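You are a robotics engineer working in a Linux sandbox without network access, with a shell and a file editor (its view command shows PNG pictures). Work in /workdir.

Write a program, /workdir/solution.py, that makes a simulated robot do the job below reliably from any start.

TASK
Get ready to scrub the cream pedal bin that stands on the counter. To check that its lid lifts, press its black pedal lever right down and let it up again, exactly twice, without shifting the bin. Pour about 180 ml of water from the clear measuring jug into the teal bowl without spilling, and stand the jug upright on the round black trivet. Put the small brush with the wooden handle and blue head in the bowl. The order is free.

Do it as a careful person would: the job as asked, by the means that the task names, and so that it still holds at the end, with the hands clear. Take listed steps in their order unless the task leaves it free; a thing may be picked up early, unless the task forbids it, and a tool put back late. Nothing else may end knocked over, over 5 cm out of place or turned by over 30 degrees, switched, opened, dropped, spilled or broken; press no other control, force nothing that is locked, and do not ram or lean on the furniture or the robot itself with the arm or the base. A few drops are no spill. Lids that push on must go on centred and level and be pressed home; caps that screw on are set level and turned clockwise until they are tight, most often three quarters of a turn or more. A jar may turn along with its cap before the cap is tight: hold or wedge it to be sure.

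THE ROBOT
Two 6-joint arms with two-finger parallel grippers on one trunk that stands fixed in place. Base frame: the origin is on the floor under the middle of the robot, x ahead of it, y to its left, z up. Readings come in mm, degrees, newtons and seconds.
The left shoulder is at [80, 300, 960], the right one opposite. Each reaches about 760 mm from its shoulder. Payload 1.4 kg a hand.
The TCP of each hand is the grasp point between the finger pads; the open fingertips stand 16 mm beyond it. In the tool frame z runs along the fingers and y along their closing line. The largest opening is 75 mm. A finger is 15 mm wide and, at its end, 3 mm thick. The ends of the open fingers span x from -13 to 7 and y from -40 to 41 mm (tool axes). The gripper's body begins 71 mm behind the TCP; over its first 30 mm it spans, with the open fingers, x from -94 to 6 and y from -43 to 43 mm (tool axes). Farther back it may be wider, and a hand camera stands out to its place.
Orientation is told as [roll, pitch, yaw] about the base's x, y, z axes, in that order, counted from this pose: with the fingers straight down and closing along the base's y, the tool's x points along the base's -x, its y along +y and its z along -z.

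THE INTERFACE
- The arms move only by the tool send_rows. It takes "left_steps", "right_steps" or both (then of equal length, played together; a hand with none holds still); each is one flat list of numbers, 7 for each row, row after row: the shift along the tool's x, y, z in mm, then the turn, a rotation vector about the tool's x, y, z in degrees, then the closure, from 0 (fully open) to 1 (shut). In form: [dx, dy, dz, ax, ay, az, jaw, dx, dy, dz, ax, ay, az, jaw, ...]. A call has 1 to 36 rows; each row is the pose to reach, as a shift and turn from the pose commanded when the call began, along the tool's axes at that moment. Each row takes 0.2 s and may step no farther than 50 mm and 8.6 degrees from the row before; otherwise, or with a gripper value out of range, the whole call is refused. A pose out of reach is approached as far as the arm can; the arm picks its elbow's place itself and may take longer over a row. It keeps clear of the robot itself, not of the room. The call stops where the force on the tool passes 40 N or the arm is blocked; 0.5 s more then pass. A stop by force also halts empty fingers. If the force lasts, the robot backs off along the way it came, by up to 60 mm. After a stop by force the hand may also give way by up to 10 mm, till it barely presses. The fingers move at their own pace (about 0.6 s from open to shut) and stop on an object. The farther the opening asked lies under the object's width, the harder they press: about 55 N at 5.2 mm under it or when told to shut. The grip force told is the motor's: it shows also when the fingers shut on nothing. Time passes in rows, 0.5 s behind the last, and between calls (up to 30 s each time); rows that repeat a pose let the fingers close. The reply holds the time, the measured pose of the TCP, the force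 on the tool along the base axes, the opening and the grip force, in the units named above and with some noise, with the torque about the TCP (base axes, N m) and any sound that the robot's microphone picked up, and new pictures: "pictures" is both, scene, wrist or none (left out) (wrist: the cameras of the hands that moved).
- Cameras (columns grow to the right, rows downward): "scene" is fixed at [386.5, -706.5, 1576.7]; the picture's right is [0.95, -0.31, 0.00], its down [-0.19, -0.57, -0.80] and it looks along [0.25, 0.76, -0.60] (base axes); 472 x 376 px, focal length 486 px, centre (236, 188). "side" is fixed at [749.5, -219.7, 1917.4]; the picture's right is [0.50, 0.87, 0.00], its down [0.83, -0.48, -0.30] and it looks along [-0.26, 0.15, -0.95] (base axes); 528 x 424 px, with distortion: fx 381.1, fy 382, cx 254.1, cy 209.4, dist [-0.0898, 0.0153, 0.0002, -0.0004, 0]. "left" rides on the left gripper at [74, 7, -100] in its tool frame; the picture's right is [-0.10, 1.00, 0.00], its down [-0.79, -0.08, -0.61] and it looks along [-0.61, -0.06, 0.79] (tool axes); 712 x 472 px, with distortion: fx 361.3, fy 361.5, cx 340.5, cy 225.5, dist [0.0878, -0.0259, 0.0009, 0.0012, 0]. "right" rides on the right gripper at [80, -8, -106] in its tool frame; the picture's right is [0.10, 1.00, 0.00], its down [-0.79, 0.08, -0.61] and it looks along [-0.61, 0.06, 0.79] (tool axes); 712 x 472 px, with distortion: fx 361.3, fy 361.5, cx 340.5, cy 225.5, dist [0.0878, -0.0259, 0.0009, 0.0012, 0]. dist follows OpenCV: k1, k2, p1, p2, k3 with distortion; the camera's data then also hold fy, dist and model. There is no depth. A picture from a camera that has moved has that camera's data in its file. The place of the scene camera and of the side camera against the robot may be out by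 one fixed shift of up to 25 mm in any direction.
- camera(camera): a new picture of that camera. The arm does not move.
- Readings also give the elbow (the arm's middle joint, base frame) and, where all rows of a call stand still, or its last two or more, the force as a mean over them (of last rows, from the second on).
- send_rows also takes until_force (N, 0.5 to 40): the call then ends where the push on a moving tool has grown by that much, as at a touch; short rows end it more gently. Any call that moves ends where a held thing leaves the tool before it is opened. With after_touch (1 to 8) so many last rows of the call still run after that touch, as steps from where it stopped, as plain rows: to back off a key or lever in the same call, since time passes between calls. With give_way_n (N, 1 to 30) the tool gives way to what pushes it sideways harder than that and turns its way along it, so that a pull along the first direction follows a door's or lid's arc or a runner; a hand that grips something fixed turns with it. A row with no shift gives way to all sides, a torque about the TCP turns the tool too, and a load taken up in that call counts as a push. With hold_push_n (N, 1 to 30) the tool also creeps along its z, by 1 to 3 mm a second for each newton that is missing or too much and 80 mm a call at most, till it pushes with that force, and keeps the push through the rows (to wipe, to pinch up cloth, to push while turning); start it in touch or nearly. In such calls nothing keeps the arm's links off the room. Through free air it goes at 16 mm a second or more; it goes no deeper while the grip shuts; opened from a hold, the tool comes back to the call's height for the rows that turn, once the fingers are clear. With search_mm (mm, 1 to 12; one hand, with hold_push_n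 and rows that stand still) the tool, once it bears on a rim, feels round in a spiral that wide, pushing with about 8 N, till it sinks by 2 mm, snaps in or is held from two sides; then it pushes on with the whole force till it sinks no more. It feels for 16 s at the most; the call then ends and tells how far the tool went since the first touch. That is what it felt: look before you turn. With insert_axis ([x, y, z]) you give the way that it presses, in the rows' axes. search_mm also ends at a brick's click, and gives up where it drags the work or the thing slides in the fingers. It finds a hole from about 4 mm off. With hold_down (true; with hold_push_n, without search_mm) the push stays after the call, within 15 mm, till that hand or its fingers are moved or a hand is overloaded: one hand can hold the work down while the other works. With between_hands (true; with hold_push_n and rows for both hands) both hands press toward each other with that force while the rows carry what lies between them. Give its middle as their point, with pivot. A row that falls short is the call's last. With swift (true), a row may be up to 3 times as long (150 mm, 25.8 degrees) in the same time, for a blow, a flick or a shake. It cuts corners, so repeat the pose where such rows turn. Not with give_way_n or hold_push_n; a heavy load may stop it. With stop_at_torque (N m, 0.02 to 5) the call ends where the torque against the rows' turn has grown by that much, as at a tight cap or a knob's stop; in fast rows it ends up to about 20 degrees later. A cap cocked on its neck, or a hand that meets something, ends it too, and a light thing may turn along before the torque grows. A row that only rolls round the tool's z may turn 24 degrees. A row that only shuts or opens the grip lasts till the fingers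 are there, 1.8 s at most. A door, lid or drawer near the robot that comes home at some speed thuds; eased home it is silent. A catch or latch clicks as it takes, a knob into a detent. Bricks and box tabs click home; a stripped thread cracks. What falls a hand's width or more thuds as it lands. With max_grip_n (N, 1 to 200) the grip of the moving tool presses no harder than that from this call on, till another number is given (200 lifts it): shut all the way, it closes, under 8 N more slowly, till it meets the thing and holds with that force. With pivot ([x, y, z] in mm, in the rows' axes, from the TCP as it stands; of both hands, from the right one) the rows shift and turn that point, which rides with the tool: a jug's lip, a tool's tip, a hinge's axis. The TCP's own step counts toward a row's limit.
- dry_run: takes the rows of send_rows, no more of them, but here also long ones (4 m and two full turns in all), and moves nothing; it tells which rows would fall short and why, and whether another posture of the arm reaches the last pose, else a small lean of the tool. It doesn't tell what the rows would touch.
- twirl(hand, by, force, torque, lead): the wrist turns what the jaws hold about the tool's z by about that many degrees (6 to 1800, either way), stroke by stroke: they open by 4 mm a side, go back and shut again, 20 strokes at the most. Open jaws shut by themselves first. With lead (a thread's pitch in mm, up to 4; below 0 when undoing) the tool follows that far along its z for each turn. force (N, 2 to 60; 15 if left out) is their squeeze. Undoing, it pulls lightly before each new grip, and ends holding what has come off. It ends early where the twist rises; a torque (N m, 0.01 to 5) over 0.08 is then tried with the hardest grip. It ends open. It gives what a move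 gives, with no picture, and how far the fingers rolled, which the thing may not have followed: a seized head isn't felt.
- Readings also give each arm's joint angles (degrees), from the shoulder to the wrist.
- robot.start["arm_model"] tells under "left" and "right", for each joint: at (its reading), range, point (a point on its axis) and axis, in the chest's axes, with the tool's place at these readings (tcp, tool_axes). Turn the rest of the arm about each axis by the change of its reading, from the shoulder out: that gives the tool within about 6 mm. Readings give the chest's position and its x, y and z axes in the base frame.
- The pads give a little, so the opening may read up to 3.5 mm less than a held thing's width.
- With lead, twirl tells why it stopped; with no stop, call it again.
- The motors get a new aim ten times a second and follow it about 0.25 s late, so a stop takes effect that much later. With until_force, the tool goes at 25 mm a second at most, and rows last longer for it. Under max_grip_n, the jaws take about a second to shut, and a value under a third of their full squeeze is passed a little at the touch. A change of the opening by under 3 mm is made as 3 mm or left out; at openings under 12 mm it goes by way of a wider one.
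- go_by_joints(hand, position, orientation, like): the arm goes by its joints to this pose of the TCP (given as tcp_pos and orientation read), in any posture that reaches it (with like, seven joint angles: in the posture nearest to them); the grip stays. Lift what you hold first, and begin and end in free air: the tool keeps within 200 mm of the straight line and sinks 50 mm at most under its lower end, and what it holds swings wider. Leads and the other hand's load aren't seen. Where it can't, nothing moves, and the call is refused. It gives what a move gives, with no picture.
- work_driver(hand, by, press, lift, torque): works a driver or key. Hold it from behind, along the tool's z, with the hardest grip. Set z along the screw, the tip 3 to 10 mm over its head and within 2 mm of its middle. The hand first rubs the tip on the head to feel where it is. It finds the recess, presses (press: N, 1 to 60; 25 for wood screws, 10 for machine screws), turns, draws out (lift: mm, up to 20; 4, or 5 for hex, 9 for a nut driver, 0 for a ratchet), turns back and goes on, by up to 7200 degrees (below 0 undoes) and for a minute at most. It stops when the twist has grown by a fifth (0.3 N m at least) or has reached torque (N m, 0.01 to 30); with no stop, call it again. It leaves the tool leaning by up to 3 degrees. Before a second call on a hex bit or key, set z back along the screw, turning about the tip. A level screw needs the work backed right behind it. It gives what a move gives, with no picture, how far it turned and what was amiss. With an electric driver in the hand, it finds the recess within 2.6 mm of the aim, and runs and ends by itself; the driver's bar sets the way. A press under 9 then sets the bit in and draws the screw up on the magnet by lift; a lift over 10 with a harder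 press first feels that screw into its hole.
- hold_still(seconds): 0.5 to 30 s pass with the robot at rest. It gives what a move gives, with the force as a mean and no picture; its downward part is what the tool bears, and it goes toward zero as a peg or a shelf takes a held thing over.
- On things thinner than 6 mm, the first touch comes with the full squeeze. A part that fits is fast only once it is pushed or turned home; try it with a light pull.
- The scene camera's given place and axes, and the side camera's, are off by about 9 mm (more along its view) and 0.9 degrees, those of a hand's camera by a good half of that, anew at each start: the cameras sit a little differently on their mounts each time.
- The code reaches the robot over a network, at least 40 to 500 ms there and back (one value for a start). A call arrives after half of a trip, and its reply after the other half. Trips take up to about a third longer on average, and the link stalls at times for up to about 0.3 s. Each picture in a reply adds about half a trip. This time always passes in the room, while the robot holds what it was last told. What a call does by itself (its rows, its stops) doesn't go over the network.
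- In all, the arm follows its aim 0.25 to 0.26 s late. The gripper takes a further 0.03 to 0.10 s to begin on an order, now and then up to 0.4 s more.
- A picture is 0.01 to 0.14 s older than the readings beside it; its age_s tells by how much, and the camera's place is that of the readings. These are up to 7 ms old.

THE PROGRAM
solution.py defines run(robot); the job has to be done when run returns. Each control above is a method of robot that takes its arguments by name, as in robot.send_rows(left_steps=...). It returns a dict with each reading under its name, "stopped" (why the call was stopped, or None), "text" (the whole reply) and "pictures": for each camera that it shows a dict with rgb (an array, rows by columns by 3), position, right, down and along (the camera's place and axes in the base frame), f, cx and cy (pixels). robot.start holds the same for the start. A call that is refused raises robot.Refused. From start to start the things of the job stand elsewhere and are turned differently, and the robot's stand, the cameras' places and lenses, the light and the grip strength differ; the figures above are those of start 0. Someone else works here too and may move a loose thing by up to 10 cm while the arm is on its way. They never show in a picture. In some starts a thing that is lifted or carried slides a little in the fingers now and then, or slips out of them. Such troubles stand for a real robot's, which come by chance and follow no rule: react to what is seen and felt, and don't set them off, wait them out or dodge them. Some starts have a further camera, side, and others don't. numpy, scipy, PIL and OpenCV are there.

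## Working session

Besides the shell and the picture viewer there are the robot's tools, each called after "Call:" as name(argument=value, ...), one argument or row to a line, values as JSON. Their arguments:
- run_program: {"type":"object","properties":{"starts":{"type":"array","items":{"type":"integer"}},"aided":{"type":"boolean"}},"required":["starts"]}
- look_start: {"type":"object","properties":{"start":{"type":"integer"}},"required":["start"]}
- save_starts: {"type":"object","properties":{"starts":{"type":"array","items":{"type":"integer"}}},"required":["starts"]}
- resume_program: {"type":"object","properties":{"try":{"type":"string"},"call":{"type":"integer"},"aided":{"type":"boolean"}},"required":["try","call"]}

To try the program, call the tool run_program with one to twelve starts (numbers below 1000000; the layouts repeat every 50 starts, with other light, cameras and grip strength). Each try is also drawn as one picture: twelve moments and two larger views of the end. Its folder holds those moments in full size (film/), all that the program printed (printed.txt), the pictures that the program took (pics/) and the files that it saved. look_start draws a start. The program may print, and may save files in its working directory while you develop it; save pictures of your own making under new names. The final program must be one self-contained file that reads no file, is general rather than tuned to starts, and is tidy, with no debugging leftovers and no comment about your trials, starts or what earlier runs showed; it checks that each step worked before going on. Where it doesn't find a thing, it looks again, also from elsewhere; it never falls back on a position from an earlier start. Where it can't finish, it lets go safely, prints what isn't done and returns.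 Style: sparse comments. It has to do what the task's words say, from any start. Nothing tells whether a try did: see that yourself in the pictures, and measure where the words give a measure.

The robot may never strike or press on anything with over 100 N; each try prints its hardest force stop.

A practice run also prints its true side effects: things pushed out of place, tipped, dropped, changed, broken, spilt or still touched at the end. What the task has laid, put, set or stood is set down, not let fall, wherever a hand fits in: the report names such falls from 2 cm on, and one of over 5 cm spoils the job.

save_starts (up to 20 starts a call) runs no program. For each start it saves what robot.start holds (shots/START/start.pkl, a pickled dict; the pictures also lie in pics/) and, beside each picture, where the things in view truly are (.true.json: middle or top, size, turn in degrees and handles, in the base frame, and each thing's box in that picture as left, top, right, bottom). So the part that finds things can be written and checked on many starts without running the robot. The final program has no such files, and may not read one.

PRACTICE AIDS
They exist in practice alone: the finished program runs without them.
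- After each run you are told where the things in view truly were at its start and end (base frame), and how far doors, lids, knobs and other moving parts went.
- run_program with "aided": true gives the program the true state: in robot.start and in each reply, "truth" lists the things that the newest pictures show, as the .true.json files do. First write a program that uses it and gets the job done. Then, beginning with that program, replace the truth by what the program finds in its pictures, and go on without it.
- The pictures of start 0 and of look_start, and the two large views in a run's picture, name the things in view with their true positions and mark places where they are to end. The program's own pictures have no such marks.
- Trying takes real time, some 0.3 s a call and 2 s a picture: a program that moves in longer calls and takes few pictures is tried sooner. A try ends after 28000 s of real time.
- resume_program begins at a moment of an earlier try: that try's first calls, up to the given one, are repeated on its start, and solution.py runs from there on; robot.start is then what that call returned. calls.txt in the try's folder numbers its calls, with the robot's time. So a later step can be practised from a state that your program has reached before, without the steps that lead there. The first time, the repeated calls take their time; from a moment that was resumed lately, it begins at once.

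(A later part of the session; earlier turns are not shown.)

```bash
cd /workdir; cat dev/parts/2_shapes.py
```

```text
# ------------------------------------------------------------------ things

def ring(radius, height, count=48, start=0.0, span=360.0):
    """A level circle or arc as an outline; the arguments may be arrays."""
    radius, height, start = (np.asarray(v)[..., None] for v in np.broadcast_arrays(radius, height, start))
    angles = start + span * (np.arange(count) + 0.5) / count
    return np.stack([vec(radius * cos(a), radius * sin(a), height) for a in (angles, angles + 0.1)])


def flanks(profile, eye):
    """The two sides of a round body, given by an outline of (radius, height), as seen from eye."""
    (r, z), (r2, z2) = np.moveaxis(profile, -1, 1)
    eye = eye[..., None, :]
    at_eye_level = r + (r2 - r) / (z2 - z) * (eye[..., 2] - z)
    half = np.degrees(np.arccos(np.clip(at_eye_level / norm(eye[..., :2], axis=-1), -1, 1)))
    return lines(*(np.stack([vec(r * cos(a), r * sin(a), z), vec(r2 * cos(a), r2 * sin(a), z2)])
                   for a in (heading(eye) + half, heading(eye) - half)))


def tube(core, radii, eye):
    """The two sides of a bar around the outline core, as seen from eye."""
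    here, ahead = core
    out = radii * unit(radii * np.cross(ahead - here, here - eye[..., None, :]))
    return lines(np.stack([here + out, ahead + out]), np.stack([here - out, ahead - out]))


def lettering(text, left, right, middle, height):
    """Points (across, up) on the strokes of a text that fills a box."""
    strokes = cv2.putText(np.zeros((20, 80), np.uint8), text, (2, 15), cv2.FONT_HERSHEY_SIMPLEX, 0.45, 1)
    row, column = np.nonzero(strokes)
    return vec(np.interp(column, (column.min(), column.max()), (left, right)),
               middle + height * np.interp(row, (row.min(), row.max()), (0.5, -0.5)))[::2]


def legibility(points, eye):
    """From 0 for print on a round wall that is seen edge on, up to 1."""
    facing = (unit(points * (1 - Z)) * unit(eye[..., None, :] - points)).sum(-1)
    return np.clip(5 * abs(facing) - 1.5, 0, 1)


def slide(change):
    """The part of a change in the tool frame that shut fingers allow."""
    return pose(change[:3, 3] * (1 - Y), turn_of(change) * Y)


def best_fit(fits):
    return max(fits, key=lambda fit: fit[1])


def balls(points, radius):
    return np.concatenate([points, np.full(points.shape[:-1] + (1,), radius)], -1)


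def carry_balls(T, local):
    centres = carry(T, local[:, :3])
    return vec(*np.moveaxis(centres, -1, 0), local[:, 3])


class Thing:
    """Something with the pose T, its origin on the counter when it stands there.

    It is found by the edges and tints of its round body, then turned to fit its details and prints.
    Its solids are upright cylinders (x, y, radius, height) that cover it. A good view
    shows its marks from about the distance and elevation that vantage gives.
    """
    turns = turned(Z, np.arange(0, 360, 4))
    doubt = vec(2, 2, 0.2, 0, 0, 1.5)
    enough = 0.24
    drag = 1.0  # how much holding it raises the joints' friction
    prints = []

    def __init__(self):
        self.T, self.views, self.floor = None, [], COUNTER
        self.lost = self.handled = False

    @property
    def place(self):
        return self.T[:3, 3]

    def shift(self, A, B):
        return norm(carry(A, self.marks) - carry(B, self.marks), axis=1).max()

    def details(self, eye):
        return []

    def tints(self, eye, detailed):
        return []

    def seat(self, grasp):
        """How it settles in the fingers of a hand with the pose grasp."""
        return pose()

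    def evidence(self, views, T, blur, detailed=True):
        """The weighted support in the views for each part, where the thing has the poses T."""
        support = seen = 0
        for view in views:
            eye = carry(inv(T), view.eye)
            parts = [(view.follows, placed(T, outline), blur) for outline in self.body(eye)]
            parts += [(view.resembles, carry(T, points), tint) for points, tint in self.tints(eye, detailed)]
            if detailed:
                parts += [(view.follows, placed(T, outline), blur) for outline in self.details(eye)]
                parts += [(view.printed, carry(T, points), legibility(points, eye), blur) for points in self.prints]
            fits, shown = zip(*(test(*arguments) for test, *arguments in parts))
            support = support + vec(*(part.mean(-1) for part in fits))
            seen = seen + vec(*(part.mean(-1) for part in shown))
        return self.weights[:len(parts)] * support / (seen + 0.1 * len(views))

    def refine(self, views, T, doubt=None, about=None):
        """The best pose near T and its score; doubt tells the likely shifts and turns in the frame about."""
        about, x = T if about is None else about, np.zeros(6)
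        if doubt is None:
            doubt = self.doubt + vec(0, 0, 1, 0.7, 0.7, 0) * (tilt_of(T) > 0.01)

        def moved(x):
            return about @ pose(x[..., :3], x[..., 3:]) @ inv(about) @ T

        for blur in (2.0, 0.7):
            spread = blur * doubt + 1e-6
            x, score = climb(lambda y: self.evidence(views, moved(y), blur).mean(-1)
                             - 0.0005 * (((y - x) / spread) ** 2).sum(1), x, spread, 9, 72)
        return moved(x), score

    def likeliest(self, views, poses, count, doubt=None):
        """The best few of many poses, refined and with their scores."""
        best = peaks(lambda k: self.evidence(views, poses[k[:, 0]], 2.0).mean(-1), np.c_[:len(poses)], count, 3)
        return [self.refine(views, poses[k], doubt) for k, in best]

    def search(self, views, places, leaning=False):
        """The best pose over the places (x, y) and its score; a leaning thing rests partly on another."""
        def resting(x):
            middle = self.marks[:, 2].mean() * Z
            return pose(x[..., :3] + middle, vec(x[..., 3], x[..., 4], 0)) @ pose(-middle)

        def body_fit(x):
            return self.evidence(views, resting(x), 3.0, False).mean(-1) - 0.002 * norm(x[:, 3:], axis=1)

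        before = [] if self.T is None else [self.T]
        fits = [self.refine(views, T) for T in before]
        rests = grid(COUNTER + vec(3, 15), *[(-12, -6, 0, 6, 12)] * 2) if leaning else [(self.floor, 0, 0)]
        for start in peaks(body_fit, np.array([(*place, *rest) for place in places for rest in rests]), 3, 25):
            spot = resting(climb(body_fit, start, (4, 4, *leaning * vec(4, 2, 2)), 5, 80 if leaning else 40)[0])
            fits += [self.refine(views, spot @ turned(Z, heading(T[:, 0]))) for T in before]
            fits += self.likeliest(views, spot @ self.turns, 1)
        fits += self.likeliest(views, best_fit(fits)[0] @ self.turns, 4)
        if len(views) == 1:
            return best_fit(fits)

        # Views disagree by some mm, which spoils a true fit more than a false one, so each also judges alone.
        fits = [fit for fit in fits if fit[1] > best_fit(fits)[1] - 0.07]
        if max(self.shift(T, fits[0][0]) for T, _ in fits) < 18:
            return best_fit(fits)
        return max(fits, key=lambda fit: sum(fit[1] / 4 + self.refine([view], fit[0])[1] for view in views))

    def in_hand(self, view, hand, first_hold, hold):
        """Its new hold if the view from the hand shows clearly that it has slid, else None."""
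        grip = pose(inv(first_hold)[:3, 3])

        def slid(x):
            return hand @ first_hold @ grip @ pose(x[..., :3], x[..., 3:]) @ inv(grip)

        def fit(near):
            T, score = self.refine([view], near, vec(0.5, 0.2, 0.5, 0.4, 0.5, 0.2), hand)
            return T, score - 0.03 * (norm(turn_of(inv(hand @ hold) @ T)) / self.slides[:, 3:].max()) ** 2

        slides = peaks(lambda x: self.evidence([view], slid(x), 2.5).mean(1), self.slides, 10, 2.5)
        fits = [fit(near) for near in (hand @ hold, *map(slid, slides))]
        unmoved = [score for T, score in fits if within(T @ grip, hand @ hold @ grip, 4, 3.5)]
        T, score = best_fit(fits)
        note("hold", self.name, T, score, max(unmoved, default=0), (inv(hand @ first_hold @ grip) @ T @ grip)[:3, 3], turn_of(inv(hand @ first_hold) @ T))
        if score < max([0.15, *unmoved]) + 0.05:
            return None
        return slide(inv(hand) @ T @ inv(first_hold)) @ first_hold


class Vessel(Thing):
    """Its inside has RADII and holds ML up to HEIGHTS."""

    def water(self, views):
        """The ml that it holds by its waterline, or None."""
        heights = np.arange(self.HEIGHTS[0] + 8, self.HEIGHTS[-1] - 12, 0.1)
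        waterlines = ring(np.interp(heights, self.HEIGHTS, self.RADII), heights, 90)
        support, seen = 0 * heights, 0.1
        for view in views:
            T, score = self.refine([view], self.T, self.doubt / 2)
            if score > 0.8 * self.enough:
                in_sight = self.in_sight(waterlines[0], carry(inv(T), view.eye))
                fit, shown = (np.array(view.follows(placed(T, waterlines), 0.7)) * in_sight).mean(2)
                support, seen = support + fit, seen + shown
        support = support / seen
        note("water", self.name, np.interp(heights[support.argmax()], self.HEIGHTS, self.ML), heights[support.argmax()], support.max(), support[abs(heights - heights[support.argmax()]) > 4].max(), np.max(seen))
        return np.interp(heights[support.argmax()], self.HEIGHTS, self.ML) if support.max() > 0.24 else None

    def in_sight(self, points, eye):
        return True


class Bowl(Vessel):
    name = "bowl"
    turns = turned(Z, [0])
    doubt = vec(2, 2, 0.5, 0, 0, 0)
    weights = vec(1, 1, 0.4, 0.4)
    solids = [(0, 0, 79, 67)]
    marks = np.r_[ring(77, 66, 8)[0], ring(45, 50, 6)[0]]
    vantage = (250, 36)
    OUTSIDE = line([(62.8, 28), (67.9, 36), (71.7, 44), (74.4, 52), (76.6, 59)])
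    HEIGHTS = (8, 10, 14, 20, 28, 34, 44, 58, 66)
    RADII = (22, 31, 40, 49, 57.5, 62, 67.7, 72.7, 75.3)
    ML = (5, 15, 38, 80, 165, 238, 373, 590, 730)

    def body(self, eye):
        return [tube(ring(77.4, 65.5), 1.1, eye), flanks(self.OUTSIDE, eye)]

    def tints(self, eye, detailed):
        return [(ring(74, 52, 7, heading(eye) - 60, 120)[0], (-0.53, 0.18, -0.4)),
                (ring(72, 56, 7, heading(eye) + 120, 120)[0], (-0.15, -0.13, 0))]

    def in_sight(self, points, eye):
        at_rim = points + (eye - points) * (66 - points[..., 2:]) / (eye[2] - points[..., 2:])
        return norm(at_rim[..., :2], axis=-1) < 71

    def gaps(self, cover):
        """How far balls lie from the overhanging wall."""
        x, y, z = np.moveaxis(cover[..., :3] - self.place, -1, 0)
        return np.hypot(x, y) - np.interp(z, (0, 12, 28, 44, 67), (35, 48, 63, 72, 79)) - cover[..., 3]


class Jug(Vessel):
    """Its x axis runs from the handle to the spout."""
    name = "jug"
    weights = vec(1.2, 1.2, 1.2, 1.4, 0.6, 2.6, -1.3)
    widths = (5, 14)
    drag = 1.5
    enough = 0.25
    slides = grid(0, np.arange(-7.5, 8, 1.5), np.arange(-27, 1, 1.2), np.arange(-9, 9.5, 1.5), 0, 0)
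    LIP = vec(72, 0, 145)
    solids = [(0, 0, 60, 145), (55, 0, 18, 145), (-72, 0, 13, 139), (-91, 0, 13, 139)]
    marks = np.r_[grid((-50, 0, 50), 0, (5, 40, 140)), grid(-96, 0, (35, 65, 95, 130))]
    skin = balls(np.vstack([marks, LIP] + [ring(48 + z / 12, z, 16, -11.25)[0] for z in np.linspace(0, 145, 7)]), 1)
    vantage = (280, 20)
    OUTSIDE = line([(48.5, 6), (59.4, 138)], 8)
    BEND = [(-76 - 20 * sin(a), 0, 113 + 20 * cos(a)) for a in range(0, 91, 15)]
    HANDLE = line([(-61, 0, 133), *BEND, (-96, 0, 34)], 6)
    HANDLE_END = line([(4.8 * cos(a) - 96, 0, 34.5 - 4.5 * sin(a)) for a in range(20, 161, 20)], 1.5)
    # The red scale above the water, and the bare wall beside it, as (heading, height).
    SCALE = np.vstack([grid(np.linspace(69.5, 86.2, 9), (66.5, 94.5, 120.5)),
                       grid(np.linspace(69.5, 78.5, 5), (51.7, 80.8, 107.7)),
                       lettering("500", 89.9, 102.3, 66.5, 5.5), lettering("750", 89.9, 102.3, 94.5, 5.5),
                       lettering("1000", 91, 103.7, 120.5, 3.9), lettering("ml", 106.7, 111.7, 120.5, 3.9)])
    BARE = grid((55, 58, 61, 64, 116, 119, 122, 125), (65, 68, 93, 96, 119.5, 121.5))
    prints = [vec(*(48 + z / 12) * (cos(around), sin(around)), z) for around, z in (SCALE.T, BARE.T)]
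    HEIGHTS, ML = vec(2, 36, 66.5, 94.5, 120.5, 145), np.arange(6) * 250
    RADII = 46.5 + HEIGHTS / 12
    INSIDE = np.array([p for p in grid(*[np.arange(-55, 60, 10)] * 2, np.arange(7, 145, 10))
                       if norm(p[:2]) < 46.5 + p[2] / 12])

    def __init__(self):
        super().__init__()
        self.ml = None

    def body(self, eye):
        front = heading(eye)
        return [flanks(self.OUTSIDE, eye), ring(59.6, 144.8, 24, front), ring(47.7, 3, 12, front - 75, 150)]

    def details(self, eye):
        return [tube(self.HANDLE, vec(5, 10, 5), eye), self.HANDLE_END]

    def seat(self, grasp):
        """The squeeze turns the handle a little toward the hand, and the weight dips the spout."""
        handle, side = grasp[:3, 3] * (1 - Y), np.sign(grasp[1, 3])
        return pose(handle, (0, 1.75 + 0.45 * side, 1.2 + 2.4 * side)) @ pose(0.5 * X - 3 * side * Y - handle)

    def weight(self, T):
        """In newtons, with where it acts."""
        ml = np.minimum(self.ml, np.interp(tilt_of(T), TILTS, KEPT))[..., None]
        cells = carry(T, self.INSIDE)
        wet = 0.0098 * (cells[..., 2].argsort().argsort() < ml)[..., None]
        newtons = 1.5 + wet.sum(-2)
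        return newtons, (1.5 * carry(T, (-6, 0, 65)) + (wet * cells).sum(-2)) / newtons


# The ml that stay in the jug at each tilt.
TILTS = (0, 40, 55, 63, 67, 70, 73, 76, 79, 82, 85, 90)
KEPT = (1200, 720, 405, 243, 177, 132, 95, 66, 41, 20, 5, 0)


class Trivet(Thing):
    name = "trivet"
    turns = turned(Z, np.arange(0, 180, 4))
    weights = vec(4, -2.5, 0.8, 2.5, -2.5)  # the ring is single, and the bars end at it
    enough = 0.3
    TOP = COUNTER + 18
    solids = [(0, 0, 90, 18)]
    marks = np.r_[ring(84, 19, 10)[0], ring(35, 19, 4)[0]]
    vantage = (300, 36)
    BAR_ENDS = [lines(*(line([(side * max(r * r - y * y, 0) ** 0.5, y, 14.5) for r in radii], 11)
                        for y in range(-60, 61, 20) for side in (1, -1))) for radii in ((58, 77), (84, 104))]

    def shift(self, A, B):
        return norm((A - B)[:3, 3])

    def body(self, eye):
        return [tube(ring(84, 14.5, 24), 4.2, eye), lines(ring(68, 14.5, 24), ring(103, 14.5, 24))]

    def details(self, eye):
        return [tube(bars, 3.6, eye) for bars in self.BAR_ENDS]

    def tints(self, eye, detailed):
        return [(ring(84, 17, 12)[0], (0.12, -0.06, -1))]


class Brush(Thing):
    """Its origin lies in the head, and its x axis points away from the handle."""
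    name = "brush"
    turns = np.concatenate([turned(Z, np.arange(0, 360, 3)) @ pose(shift * X) for shift in (-9, 0, 9, 18)])
    doubt = vec(2, 2, 0.2, 0, 0, 1.2)
    weights = vec(0.4, 0.4, 1, 1)
    widths = (11, 23)
    slides = grid(np.arange(-8, 13, 4), 0, (-6, -3, 0), 0, np.arange(-6, 28, 1.5), 0)
    TIP, MIDDLE = vec(27, 0, 0), vec(-74, 0, 0)
    solids = [(x, 0, 22 if x > -40 else 14, 12) for x in range(-168, 20, 20)]
    marks = grid(np.linspace(-175, 20, 14), 0, 12)
    skin = balls(np.r_[grid(np.arange(-175, -30, 12), 0, 6), grid((-25, 0, 22), (-13, 13), 6)], 6)
    vantage = (250, 40)
    CORE = line([(x, side * y, 5.5) for side in (1, -1) for x, y in
                 [(-40, 6), (-75, 3.4), (-105, 2.8), (-140, 3.1), (-168, 4), (-171.7, 3), (-174.7, 1)][::side]], 5)
    HOLE_AND_NECK = lines(ring(3.9, 10.1, 10) - 168.8 * X,
                          line(vec(-30.5, (-10, -4, 4, 10), (9.7, 10.5, 10.5, 9.7)), 2))

    def body(self, eye):
        return []

    def details(self, eye):
        return [np.split(tube(self.CORE, 4.9, eye), 2, -2)[1], self.HOLE_AND_NECK]

    def tints(self, eye, detailed):
        blue, wood = (-0.05, 0.32, -0.9), (0.3, -0.36, -0.3)
        if not detailed:
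            return [(ring(11, 9, 6)[0], blue)]
        return [(grid((-25, -10, 5, 20), (-12, 12), 9), blue), (grid(np.arange(-170, -30, 19), (-4, 4), 8), wood)]

    @staticmethod
    def rolled(degrees):
        return pose(5.5 * Z, degrees * X) @ pose(-5.5 * Z)

    def seat(self, grasp):
        """However it lay rolled, it counts as level between the fingers."""
        return self.rolled(np.degrees(np.arctan(grasp[2, 1] / grasp[1, 1])))

    def weight(self, T):
        return 0.25, carry(T, self.MIDDLE)

    def search_bowl(self, views, bowl):
        """The best pose in which it rests in, on or against the bowl near where it was let go, and its score."""
        x, y = grid(np.arange(-160, 161, 8), np.arange(-75, 76, 6)).T
        along, dips = np.arange(-100, 101, 4), np.c_[-40:41]
        radii = np.hypot(x[:, None, None] + along * cos(dips), y[:, None, None])
        heights = (np.interp(radii, (*bowl.RADII, 79), (*bowl.HEIGHTS, 66), right=0) + along * sin(dips)).max(-1)
        rests = pose(vec(x, y, heights.min(1) + 2), dips[heights.argmin(1)] * Y) @ pose(-self.MIDDLE)
        poses = np.concatenate(standing(*bowl.place[:2], heading(self.T[:, 0]) + np.c_[-72:73:3]) @ rests)
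        near = norm((carry(poses, self.MIDDLE) - carry(self.T, self.MIDDLE))[:, :2], axis=1) < 70
        return best_fit(self.likeliest(views, poses[near], 12, vec(2, 2, 2, 2, 1, 1)))


class Bin(Thing):
    """Its x axis points away from the pedal."""
    name = "bin"
    turns = turned(Z, np.arange(-80, 81, 2))
    enough = 0.26
    doubt = vec(2, 2, 0.2, 0, 0, 0.7)
    weights = vec(1, 1, 0.4, 1)
    PEDAL = vec(-150, 0, 44)
    solids = [(0, 0, 130, 380)] + [(-150, y, 27, 44) for y in (-26, 0, 26)]
    marks = np.r_[grid((-170, -130), (-45, 0, 45), 44), ring(123, 30, 6, 110, 140)[0], grid(-40, (-118, 118), 90)]
    vantage = (330, 25)
    WALL = line([(122.3, 40), (122.3, 240)], 20)
    TREAD = line([(-160, 46.5, 42), (-139, 46.5, 42), (-131, 43, 42), (-127.5, 35, 42),
                  (-127.5, -35, 42), (-131, -43, 42), (-139, -46.5, 42), (-160, -46.5, 42)], 5)

    def body(self, eye):
        return [flanks(self.WALL, eye), ring(122.3, 26, 16, heading(eye) - 65, 130)]

    def details(self, eye):
        return [self.TREAD]

    def tints(self, eye, detailed):
        return [(ring(122.3, 65, 8, heading(eye) - 60, 120)[0], (-0.05, -0.02, 0))]
```

```bash
cd /workdir; cat dev/parts/3_arm.py dev/parts/4_scene.py
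```

```text
# -------------------------------------------------------------------- arms

OPEN = 75.0
JOINT_DOUBT = vec(0.6, 0.6, 0.6, 2.0, 2.0, 4.0)
BASE_DOUBT = vec(4, 4, 2)
PLAY = vec(0.2, 0.12, 0.12, 0.2, 0.2, 0.3)

# Balls (x, y, z, radius) that cover a shut finger and the rest of the hand, in the tool frame.
FINGER_BALLS = np.array([(0, 1, 11, 6), (-5, 0, -4, 11), (-14, 0, -24, 18), (-11, 7, -54, 20), (-1, 15, -60, 13),
                         (-40, 6, -50, 20), (-72, 6, -58, 20)], float)
HAND_BALLS = np.vstack([balls(grid((-22, -66), (-16, 16), -88), 29), balls(grid((-4, -84), (-33, 33), -80), 14),
                        (-44, 0, -128, 38), (-44, 0, -166, 40),
                        (88, 0, -121, 19), (55, 0, -127, 15), (20, 0, -131, 18)])
# The wrist and its jutting motor, in the frame of the fourth joint.
WRIST_BALLS = np.array([(0, 0, 0, 42), (0, 0, 40, 42), (-50, 0, 35, 36), (-72, 0, 70, 44)], float)
FINGERTIP = vec(5.5, 0, 16.3)


class Arm:
    """One arm, steered by its true joint angles: its sag and friction are allowed for."""

    def __init__(self, robot, hand):
        self.robot, self.hand = robot, hand
        self.side = 1 if hand == "left" else -1
        self.base, self.offset = BASES[hand], np.zeros(6)
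        self.trim, self.sense = np.zeros(6), np.zeros(6)
        self.opening, self.rest = OPEN, COUNTER
        self.held = self.hold = self.first_hold = self.release = self.blank = None
        self.way_out = []
        self.read(robot.start)
        self.sent, self.aim = self.reading, self.q
        self.mount = self.given_mount = inv(self.reading) @ View(robot.start["pictures"][hand]).T

    def read(self, reply):
        self.reading = read_pose(reply, self.hand)
        self.width, self.posture = reply[self.hand + "_width"], list(reply[self.hand + "_joint angles"])

    @property
    def joints(self):
        motors = inverse(BASES[self.hand], self.reading)
        return motors + droop(motors)

    @property
    def q(self):
        return self.joints + self.offset

    @property
    def T(self):
        return forward(self.base, self.q)

    @property
    def goal(self):
        return forward(self.base, self.aim)

    def solve(self, T):
        return inverse(self.base, T)

    def balls(self, q, opening=OPEN):
        _, upper, fore, wrist, _, _, T = links(self.base, q)
        finger = FINGER_BALLS + vec(0, (self.width if self.held else opening) / 2, 0, 0)
        parts = [(T, finger), (T, finger * vec(1, -1, 1, 1)), (T, HAND_BALLS), (wrist, WRIST_BALLS),
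                 (fore, balls(grid(-30, 0, (10, 70, 130, 190)), 50)), (upper, balls(grid(0, 0, (140, 200)), 40))]
        if self.held:
            parts.append((T @ self.hold, self.held.skin))
        return np.concatenate([carry_balls(*part) for part in parts], -2)

    def orders(self, q, push=0.0):
        """The joint angles to ask for in order to stand at q, with the held thing or pushing down."""
        def load(T):
            if not self.held:
                return np.multiply.outer(push, Z), carry(T, FINGERTIP)
            newtons, at = self.held.weight(T @ self.hold)
            aloft = np.clip(((T @ self.hold)[..., 2:3, 3] - self.rest) / 8, 0, 1)
            return -newtons * aloft * Z, at

        return q - self.offset - droop(q) - give(self.base, q, load)

    @property
    def friction(self):
        return FRICTION * (self.held.drag if self.held else 1)

    def play(self, way, push=0.0):
        """Go through these joint angles, a row each."""
        leads = []
        for q in way:
            self.sense = np.clip(self.sense + (q - self.aim) / 0.4, -1, 1)
            self.trim = self.trim * np.exp(-abs(q - self.aim).max() / 25)
            self.aim = q
            leads.append(self.trim + self.friction * self.sense)
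        poses = forward(BASES[self.hand], self.orders(way, push) + leads)
        if self.held and not within(poses, forward(self.base, way), 60, 11.5).all():
            # At the end of its rows, an arm that sags this far would count as blocked and give way.
            for T in poses[:-1]:
                if not within(self.sent, T, 6, 1.1):
                    self.go(T)
            self.go(poses[-1])
        else:
            self.send(*poses, poses[-1])
        if self.held and self.width < self.held.widths[0]:
            raise Trouble(f"the {self.held.name} slipped from the fingers")

    def send(self, *poses):
        poses = through([self.sent, *poses], 48, 8.3)
        for part in np.array_split(poses, -(-len(poses) // 36)):
            steps = inv(self.sent) @ part
            rows = np.c_[steps[:, :3, 3], turn_of(steps), np.full(len(part), 1 - self.opening / OPEN)]
            self.arrive(part[-1], self.robot.send_rows(**{self.hand + "_steps": rows.ravel().tolist()}))

    def go(self, T):
        try:
            self.arrive(T, self.by_joints(T))
        except self.robot.Refused:
            note("REFUSED")
            self.send(T)

    def by_joints(self, T):
        angles = Rotation.from_matrix((T @ turned(Y, 180.0))[:3, :3]).as_euler("xyz", degrees=True)
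        return self.robot.go_by_joints(hand=self.hand, position=T[:3, 3].tolist(), orientation=angles.tolist(),
                                       like=self.posture)

    def arrive(self, T, reply):
        self.read(reply)
        self.sent = T
        if reply["stopped"] or "out of reach" in reply["text"]:
            nearly_there = within(self.goal, self.T, 9, 3)
            self.resume()
            if reply["stopped"] or not nearly_there:
                raise Trouble(reply["stopped"] or f"the {self.hand} arm fell short")

    def resume(self):
        """A call that ends short leaves the ordered pose unknown, so order one outright."""
        self.sent, self.aim, self.trim = self.reading, self.q, np.zeros(6)
        loaded = self.held and self.width >= self.held.widths[0]
        T = forward(BASES[self.hand], self.orders(self.q)) if loaded else self.reading
        with suppress(self.robot.Refused):
            reply = self.by_joints(T)
            self.read(reply)
            self.sent = self.reading if reply["stopped"] else T

    def wait(self, seconds):
        self.read(self.robot.hold_still(seconds=seconds))

    def stay(self, rows=1):
        self.play(np.tile(self.aim, (rows, 1)))

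    def move(self, *poses, mm=25, degrees=5):
        """Go along straight lines."""
        way = self.solve(through([self.goal, *poses], mm, degrees))
        if joint_room(way[-1]) < -5:
            raise Trouble(f"the {self.hand} arm cannot reach far enough")
        self.play(way)

    def settle(self, mm=2.0, degrees=0.7):
        """Trim the orders until the arm stands where it is aimed."""
        for _ in range(7):
            if within(self.goal, self.T, mm, degrees):
                break
            lead = self.friction * self.sense + 0.8 * (self.aim - self.q)
            self.sense = np.clip(lead / self.friction, -1, 1)
            self.trim = np.clip(self.trim + lead - self.friction * self.sense, -2.5, 2.5)
            self.stay()
        if not within(self.goal, self.T, mm + 4, degrees + 1.5):
            touched_down = self.held and within(pose(12 * Z) @ self.goal, self.T, 15, 7)  # having slid unseen
            self.resume()
            if not touched_down:
                raise Trouble(f"the {self.hand} arm does not get to its aim")

    def grip(self, opening):
        self.opening = opening
        self.stay(5)

    def back_out(self):
        way, self.way_out = self.way_out, []
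        if way:
            self.move(*way, mm=9)

    def picture(self):
        view = View(self.robot.camera(camera=self.hand)["pictures"][self.hand])
        self.reading = view.T @ inv(self.given_mount)
        view.arm, view.joints, view.width = self, self.joints, self.width
        return view

    def adopt(self, view):
        """Give a picture of this arm its true mount, and leave the hand out of it."""
        view.T = forward(self.base, view.joints + self.offset) @ self.mount
        view.hide(PALM, self.mount)
        for side in (1, -1):
            view.hide((FINGER + view.width / 2 * Y) * vec(1, side, 1), self.mount)
        return view


def apartness(a, b):
    return norm(a.eye - b.eye) + 400 * norm(a.T[:3, 2] - b.T[:3, 2]) + 1e3 * (norm(a.eye - b.eye) < 12)


def calibrate(arms, views):
    """Correct the arms' readings and the views' poses by spots that the views share; gives the counter's edge."""
    which = np.array([arms.index(view.arm) for view in views])
    joints, mounts = np.array([v.joints for v in views]), np.array([v.arm.mount for v in views])
    bases = np.array([BASES[arm.hand] for arm in arms])
    apart = np.array([[apartness(a, b) for a in views] for b in views])
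    ties = Ties(views, sorted({(min(a, b), max(a, b)) for a in range(len(views)) for b in np.argsort(apart[a])[:5]}))
    if len(ties.rays) < 100:
        raise Trouble("the hands' cameras show too little to steer by")

    def cameras(x):
        errors, play = x[:18].reshape(2, 9)[which], x[18:].reshape(-1, 6)
        return forward(bases[which] + errors[:, 6:], joints + errors[:, :6] + play) @ mounts

    sigma = np.r_[np.tile(np.r_[JOINT_DOUBT, BASE_DOUBT], 2), np.tile(PLAY, len(views))]
    x = robust_fit(lambda x: ties.errors(cameras(x)), 0 * sigma, sigma, (60, 20, 6, 2, 1))
    for scales in ((20, 5, 2, 1), (2, 1, 1)):
        ahead = ties.find_counter(cameras(x))
        x = robust_fit(lambda x: ties.errors(cameras(x)), x, sigma, scales)
    if len(ahead) < 30:
        raise Trouble("the counter is not to be seen")
    for arm, base, errors in zip(arms, bases, x[:18].reshape(2, 9)):
        arm.aim = arm.aim + errors[:6] - arm.offset
        arm.offset, arm.base = errors[:6], base + errors[6:]
    for view, T in zip(views, cameras(x)):
        view.T = T
    note("calibrate", x[:9], x[9:18], len(ties.rays), ties.on_counter.sum())
    return np.percentile(ahead, 1) - 20


def relocate(view, known):
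    """Correct the pose of a new view, and its arm's offsets, by the known views; tell whether that worked."""
    arm = view.arm
    near = sorted(known, key=lambda other: apartness(view, other))[:5]
    ties = Ties([view] + near, [(0, k + 1) for k in range(len(near))])
    if len(ties.rays) < 50:
        note("relocate: few", len(ties.rays))
        return False

    def cameras(x):
        return np.array([forward(arm.base, view.joints + arm.offset + x) @ arm.mount] + [other.T for other in near])

    x = robust_fit(lambda x: ties.errors(cameras(x)), np.zeros(6), 1.5 * PLAY, (10, 4, 2, 1, 1))
    ties.find_counter(cameras(x), 3)
    x = robust_fit(lambda x: ties.errors(cameras(x)), x, 1.5 * PLAY, (2, 1, 1))
    note("relocate", arm.hand, x, len(ties.rays), ties.on_counter.sum(), np.median(abs(ties.errors(cameras(x)))), (cameras(x)[0] - view.T)[:3, 3])
    if np.median(abs(ties.errors(cameras(x)))) > 0.8 or abs(x / PLAY).max() > 8:
        return False
    view.T = cameras(x)[0]
    arm.offset = arm.offset + 0.7 * x
    return True


# --------------------------------------------------- looking and moving about

# Place, yaw, lean and roll of the left hand, short of the counter; the right hand mirrors them.
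SURVEY = (((290, 300, 1100), 0, 25, 0), ((280, 330, 1050), -20, 36, 15), ((280, 190, 1140), -8, 33, -15),
          ((290, 90, 1080), 18, 36, 0), ((280, 0, 1080), -15, 31, -20))
PARKED = vec(35, -20, 80, 85, 0, 0)
MAST = (0, 0, 35, 2000)
WORKTOP = grid(np.arange(300, 860, 9), np.arange(-520, 560, 9))


def outside(centres, solids):
    """How far points lie from the nearest of the upright cylinders (x, y, radius, top)."""
    (x, y, z), least = np.moveaxis(centres, -1, 0), np.full(centres.shape[:-1], 1e3)
    for at_x, at_y, radius, top in solids:
        beside, above = np.sqrt((x - at_x) ** 2 + (y - at_y) ** 2) - radius, z - top
        distance = np.where((beside > 0) & (above > 0), np.sqrt(beside ** 2 + above ** 2), np.maximum(beside, above))
        least = np.minimum(least, distance)
    return least


def gaps(mine, theirs):
    """How far each of the balls mine lies from the nearest of theirs."""
    parts = np.array_split(mine.reshape(-1, 4), mine.size // 4000 + 1)
    nearest = [(cdist(part[:, :3], theirs[:, :3]) - theirs[:, 3]).min(1) - part[:, 3] for part in parts]
    return np.concatenate(nearest).reshape(mine.shape[:-1])


class Scene:
    """The arms, and what is known of the things around them."""

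    def __init__(self, robot):
        self.robot = robot
        self.arms = [Arm(robot, hand) for hand in BASES]
        self.things = self.bin, self.bowl, self.trivet, self.brush, self.jug = Bin(), Bowl(), Trivet(), Brush(), Jug()
        self.known, self.edge = [], 0.0
        self.random = np.random.default_rng(0)

    def other(self, arm):
        return self.arms[arm is self.arms[0]]

    def solids(self, skip=()):
        """Cylinders that cover the robot's mast and the things, with a wide berth for those that have moved."""
        skip = [*skip] + [arm.held for arm in self.arms]
        return [(*top[:2], radius + 80 * thing.lost, top[2])
                for thing in self.things if thing.T is not None and thing not in skip
                for x, y, radius, height in thing.solids for top in [carry(thing.T, (x, y, height))]] + [MAST]

    def bulk(self, arm):
        """Balls that cover an arm as it stands, with what it holds."""
        cover = arm.balls(arm.q)
        if arm.held is self.jug:
            cover = np.r_[cover[cover[:, 3] > 1], carry_balls(arm.T @ arm.hold, balls(grid(0, 0, (30, 72, 115)), 66))]
        return cover

    def room(self, cover, skip=(), floor=COUNTER):
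        """The least gap between each set of balls and the counter or the things on it."""
        return (np.minimum(outside(cover[..., :3], self.solids(skip)), cover[..., 2] - floor) - cover[..., 3]).min(-1)

    def clearance(self, arm, q, floor=COUNTER):
        cover = arm.balls(q)
        return np.minimum(self.room(cover, floor=floor), gaps(cover, self.bulk(self.other(arm))).min(-1) - 16)

    def route(self, arm, goal):
        """A clear way to the joint angles goal, or None; a held thing goes along straight lines."""
        def way_by(stops, pace):
            if arm.held:
                return arm.solve(through(list(forward(arm.base, np.array(stops))), 12 * pace, 3 * pace))
            stride = pace * vec(4.3, 4.3, 5, 6, 6, 6)
            return np.concatenate([np.linspace(a, b, int(abs((b - a) / stride).max()) + 2)[1:]
                                   for a, b in zip(stops, stops[1:])])

        ends = np.array([arm.aim, goal])
        end_places, end_room = forward(arm.base, ends)[:, :3, 3], self.clearance(arm, ends)

        def clear(way):
            from_ends = cdist(forward(arm.base, way)[:, :3, 3], end_places)
            wanted = np.minimum((end_room - 4 + 0.1 * from_ends).min(1), 18 if arm.held else 25)
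            in_range = joint_room(way).min() > min(0, joint_room(ends).min()) - 2
            return in_range and (self.clearance(arm, way) > wanted).all()

        def joins(a, b):
            return clear(way_by([a, b], 3)) and clear(way_by([a, b], 0.7))

        # Branches grow from both ends, mostly upward and back, until two of them join.
        trees = [[[end]] for end in ends]
        for step in range(600):
            tree, others = trees[step % 2], trees[1 - step % 2]
            if step:
                branch = tree[self.random.integers(len(tree))]
                onward = [branch[-1], *way_by([branch[-1], others[0][0]], 1)]
                near = forward(arm.base, onward[int(self.random.random() ** 2 * len(onward))])
                via = arm.solve(pose(self.random.normal((-15, 0, 25), 35) * self.random.uniform(0.3, 1.6)) @ near)
                via = via if arm.held else via.clip(LOWEST, HIGHEST)
                if joint_room(via) < 0 or not joins(branch[-1], via):
                    continue
                tree.append(branch + [via])
            for other in (others[0], min(others, key=lambda other: norm(other[-1] - tree[-1][-1]))):
                if joins(tree[-1][-1], other[-1]):
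                    note("route", arm.hand, step, end_room, len(tree[-1] + other))
                    return way_by((tree[-1] + other[::-1])[::-1 if step % 2 else 1], 1)
        return None

    def travel(self, arm, goal):
        self.make_way(arm, goal)
        way = self.route(arm, goal)
        if way is None and self.park(self.other(arm)):
            way = self.route(arm, goal)
        if way is None:
            raise Trouble(f"the {arm.hand} arm finds no clear way")
        arm.play(way)

    def park(self, arm):
        way = None if arm.held else self.route(arm, PARKED * vec(arm.side, 1, 1, 1, 1, 1))
        if way is not None:
            arm.play(way)
        return way is not None

    def make_way(self, arm, way):
        if gaps(arm.balls(way), self.bulk(self.other(arm))).min() < 46 and not self.park(self.other(arm)):
            raise Trouble("the arms are in each other's way")

    def look(self, arm):
        """A new view from where the arm stands, without the other arm and anchored to the earlier views."""
        view, other = arm.adopt(arm.picture()), self.other(arm)
        for *centre, radius in other.balls(other.q):
            if radius > 6 and carry(inv(view.T), centre)[2] > radius:
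                view.hide(centre + radius * unit(grid(*[(-1, 0, 1)] * 3)))
        if relocate(view, self.known):
            self.known.append(view)
        return view

    def look_at(self, thing, T, earlier=(), keep_off=None):
        """Take a free hand to a good new view of a thing that is thought to have the pose T."""
        marks, (distance, elevation) = carry(T, thing.marks), thing.vantage
        yaw, down, far, raised = grid(np.arange(-90, 91, 10), np.arange(14, 50, 7),
                                      (0.9, 1.1, 1.35, 1.7, 2.1), (-6, 6, 17)).T
        eyes = marks.mean(0) - distance * far[:, None] * vec(cos(down) * cos(yaw), cos(down) * sin(yaw), -sin(down))
        merit = -0.6 * abs(np.log(far)) - abs(down - elevation) / 70
        for view in earlier:
            merit -= 0.7 * np.exp(-(norm(eyes - view.eye, axis=1) / 110) ** 2)
        options = []
        for arm in (arm for arm in self.arms if not arm.held):
            poses = tool(0 * eyes, yaw, 52.4 - down + raised)
            poses[:, :3, 3] = eyes - (poses @ arm.mount)[:, :3, 3]
            q = arm.solve(poses)
            able = np.flatnonzero(joint_room(q) > 2)
            able = able[self.clearance(arm, q[able], COUNTER + 35) > 32]
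            if not len(able):
                continue
            sights = marks + np.linspace(0.03, 0.8, 10)[:, None, None, None] * (eyes[able, None] - marks)
            clear = outside(sights, self.solids([thing])) > 0
            clear &= gaps(balls(sights, 0), self.bulk(self.other(arm))) > 0
            shown = clear.all(0) * sample(arm.blank.free, arm.blank.project(marks, poses[able] @ arm.mount))
            total = merit[able] + 1.5 * shown.mean(1) - abs(q[able] - arm.aim).max(1) / 500
            if keep_off is not None:
                total -= gaps(arm.balls(q[able]), keep_off).min(1) < 52
            options.append((total.max(), arm, q[able[total.argmax()]]))
        if not options:
            raise NoVantage(f"no hand can look at the {thing.name}")
        _, arm, goal = max(options, key=lambda option: option[0])
        note("look_at", thing.name, arm.hand, _)
        if abs(goal - arm.aim).max() > 2:
            arm.opening = OPEN
            self.travel(arm, goal)
        return self.look(arm)

    def survey(self):
        """Raise the hands, calibrate them on views of the counter and find the things roughly."""
        rounds = {arm: [tool(place * vec(1, arm.side, 1), yaw * arm.side, lean, roll * arm.side)
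                        for place, yaw, lean, roll in SURVEY] for arm in self.arms}
        for arm, poses in rounds.items():
            arm.move(pose((-10, 0, max(0, COUNTER + 55 - arm.T[2, 3]))) @ arm.T, poses[0])
        self.known = []
        for arm, poses in rounds.items():
            views = []
            for T in poses:
                arm.move(T)
                views.append(arm.picture())
            arm.move(poses[0])
            arm.mount, arm.blank = fit_mount(arm.hand, views, arm.given_mount), views[0]
            self.known += map(arm.adopt, views)
        self.edge = calibrate(self.arms, self.known)
        doubtful = []
        for thing in self.things:
            T, score = thing.search(self.known, WORKTOP)
            note("survey", thing.name, T, score)
            thing.T = T if score > 0.7 * thing.enough else None
            if score < thing.enough:
                doubtful.append(thing)
        for thing in doubtful:
            with suppress(Trouble):
                self.find(thing)

    def find(self, thing):
        """Look where a thing is now: first where it was, then ever more widely and from elsewhere."""
        views, around = [], standing(*WORKTOP.mean(0)) if thing.T is None else thing.T
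        for attempt in range(5):
            aside = pose(self.random.normal(0, 45 * max(0, attempt - 1), 3) * vec(0.5, 1, 0))
            for _ in range(2):
                views.append(self.look_at(thing, aside @ around, views))
            near = norm(WORKTOP - around[:2, 3], axis=1) < (150 if attempt < 2 and thing.T is not None else 2000)
            T, score = thing.search(views[-4:], WORKTOP[near])
            if thing.handled and score < thing.enough + 0.08:
                leaning = thing.search(views[-4:], WORKTOP[norm(WORKTOP - around[:2, 3], axis=1) < 70], True)
                note("leaning", thing.name, *leaning, score)
                if thing is self.brush and norm(around[:3, 3] - self.bowl.place) < 200:
                    leaning = best_fit([leaning, thing.search_bowl(views[-4:], self.bowl)])
                    note("on bowl", thing.name, *leaning, score)
                T, score = leaning if leaning[1] > score + 0.05 else (T, score)
            note("find", thing.name, T, score, thing.evidence(views[-4:], T, 0.7))
            thing.lost = score < thing.enough
            if not thing.lost:
                moved = thing.shift(T, around) > 16
                thing.T, thing.views, around = T, views[-4:], T
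                if not moved or attempt == 4:
                    return
        raise Trouble(f"the {thing.name} is not to be seen")

    def confirm(self, thing, view):
        """Check in a new view that a thing has stayed put; gives its pose by that view."""
        T, score = thing.refine([view], thing.T)
        note("confirm", thing.name, T, score, thing.shift(T, thing.T), thing.evidence([view], T, 0.7))
        if score < thing.enough:
            T, score = thing.search([view], WORKTOP[norm(WORKTOP - thing.place[:2], axis=1) < 130])
            note("confirm", thing.name, T, score, thing.shift(T, thing.T), "WIDE")
            if thing.evidence([view], thing.T, 0.7).mean() > max(score - 0.05, 0.6 * thing.enough):
                return thing.T
        if score > 0.5 * thing.enough and thing.shift(T, thing.T) < 18:
            return T
        thing.lost = True
        raise Trouble(f"the {thing.name} is no longer where it was")
```

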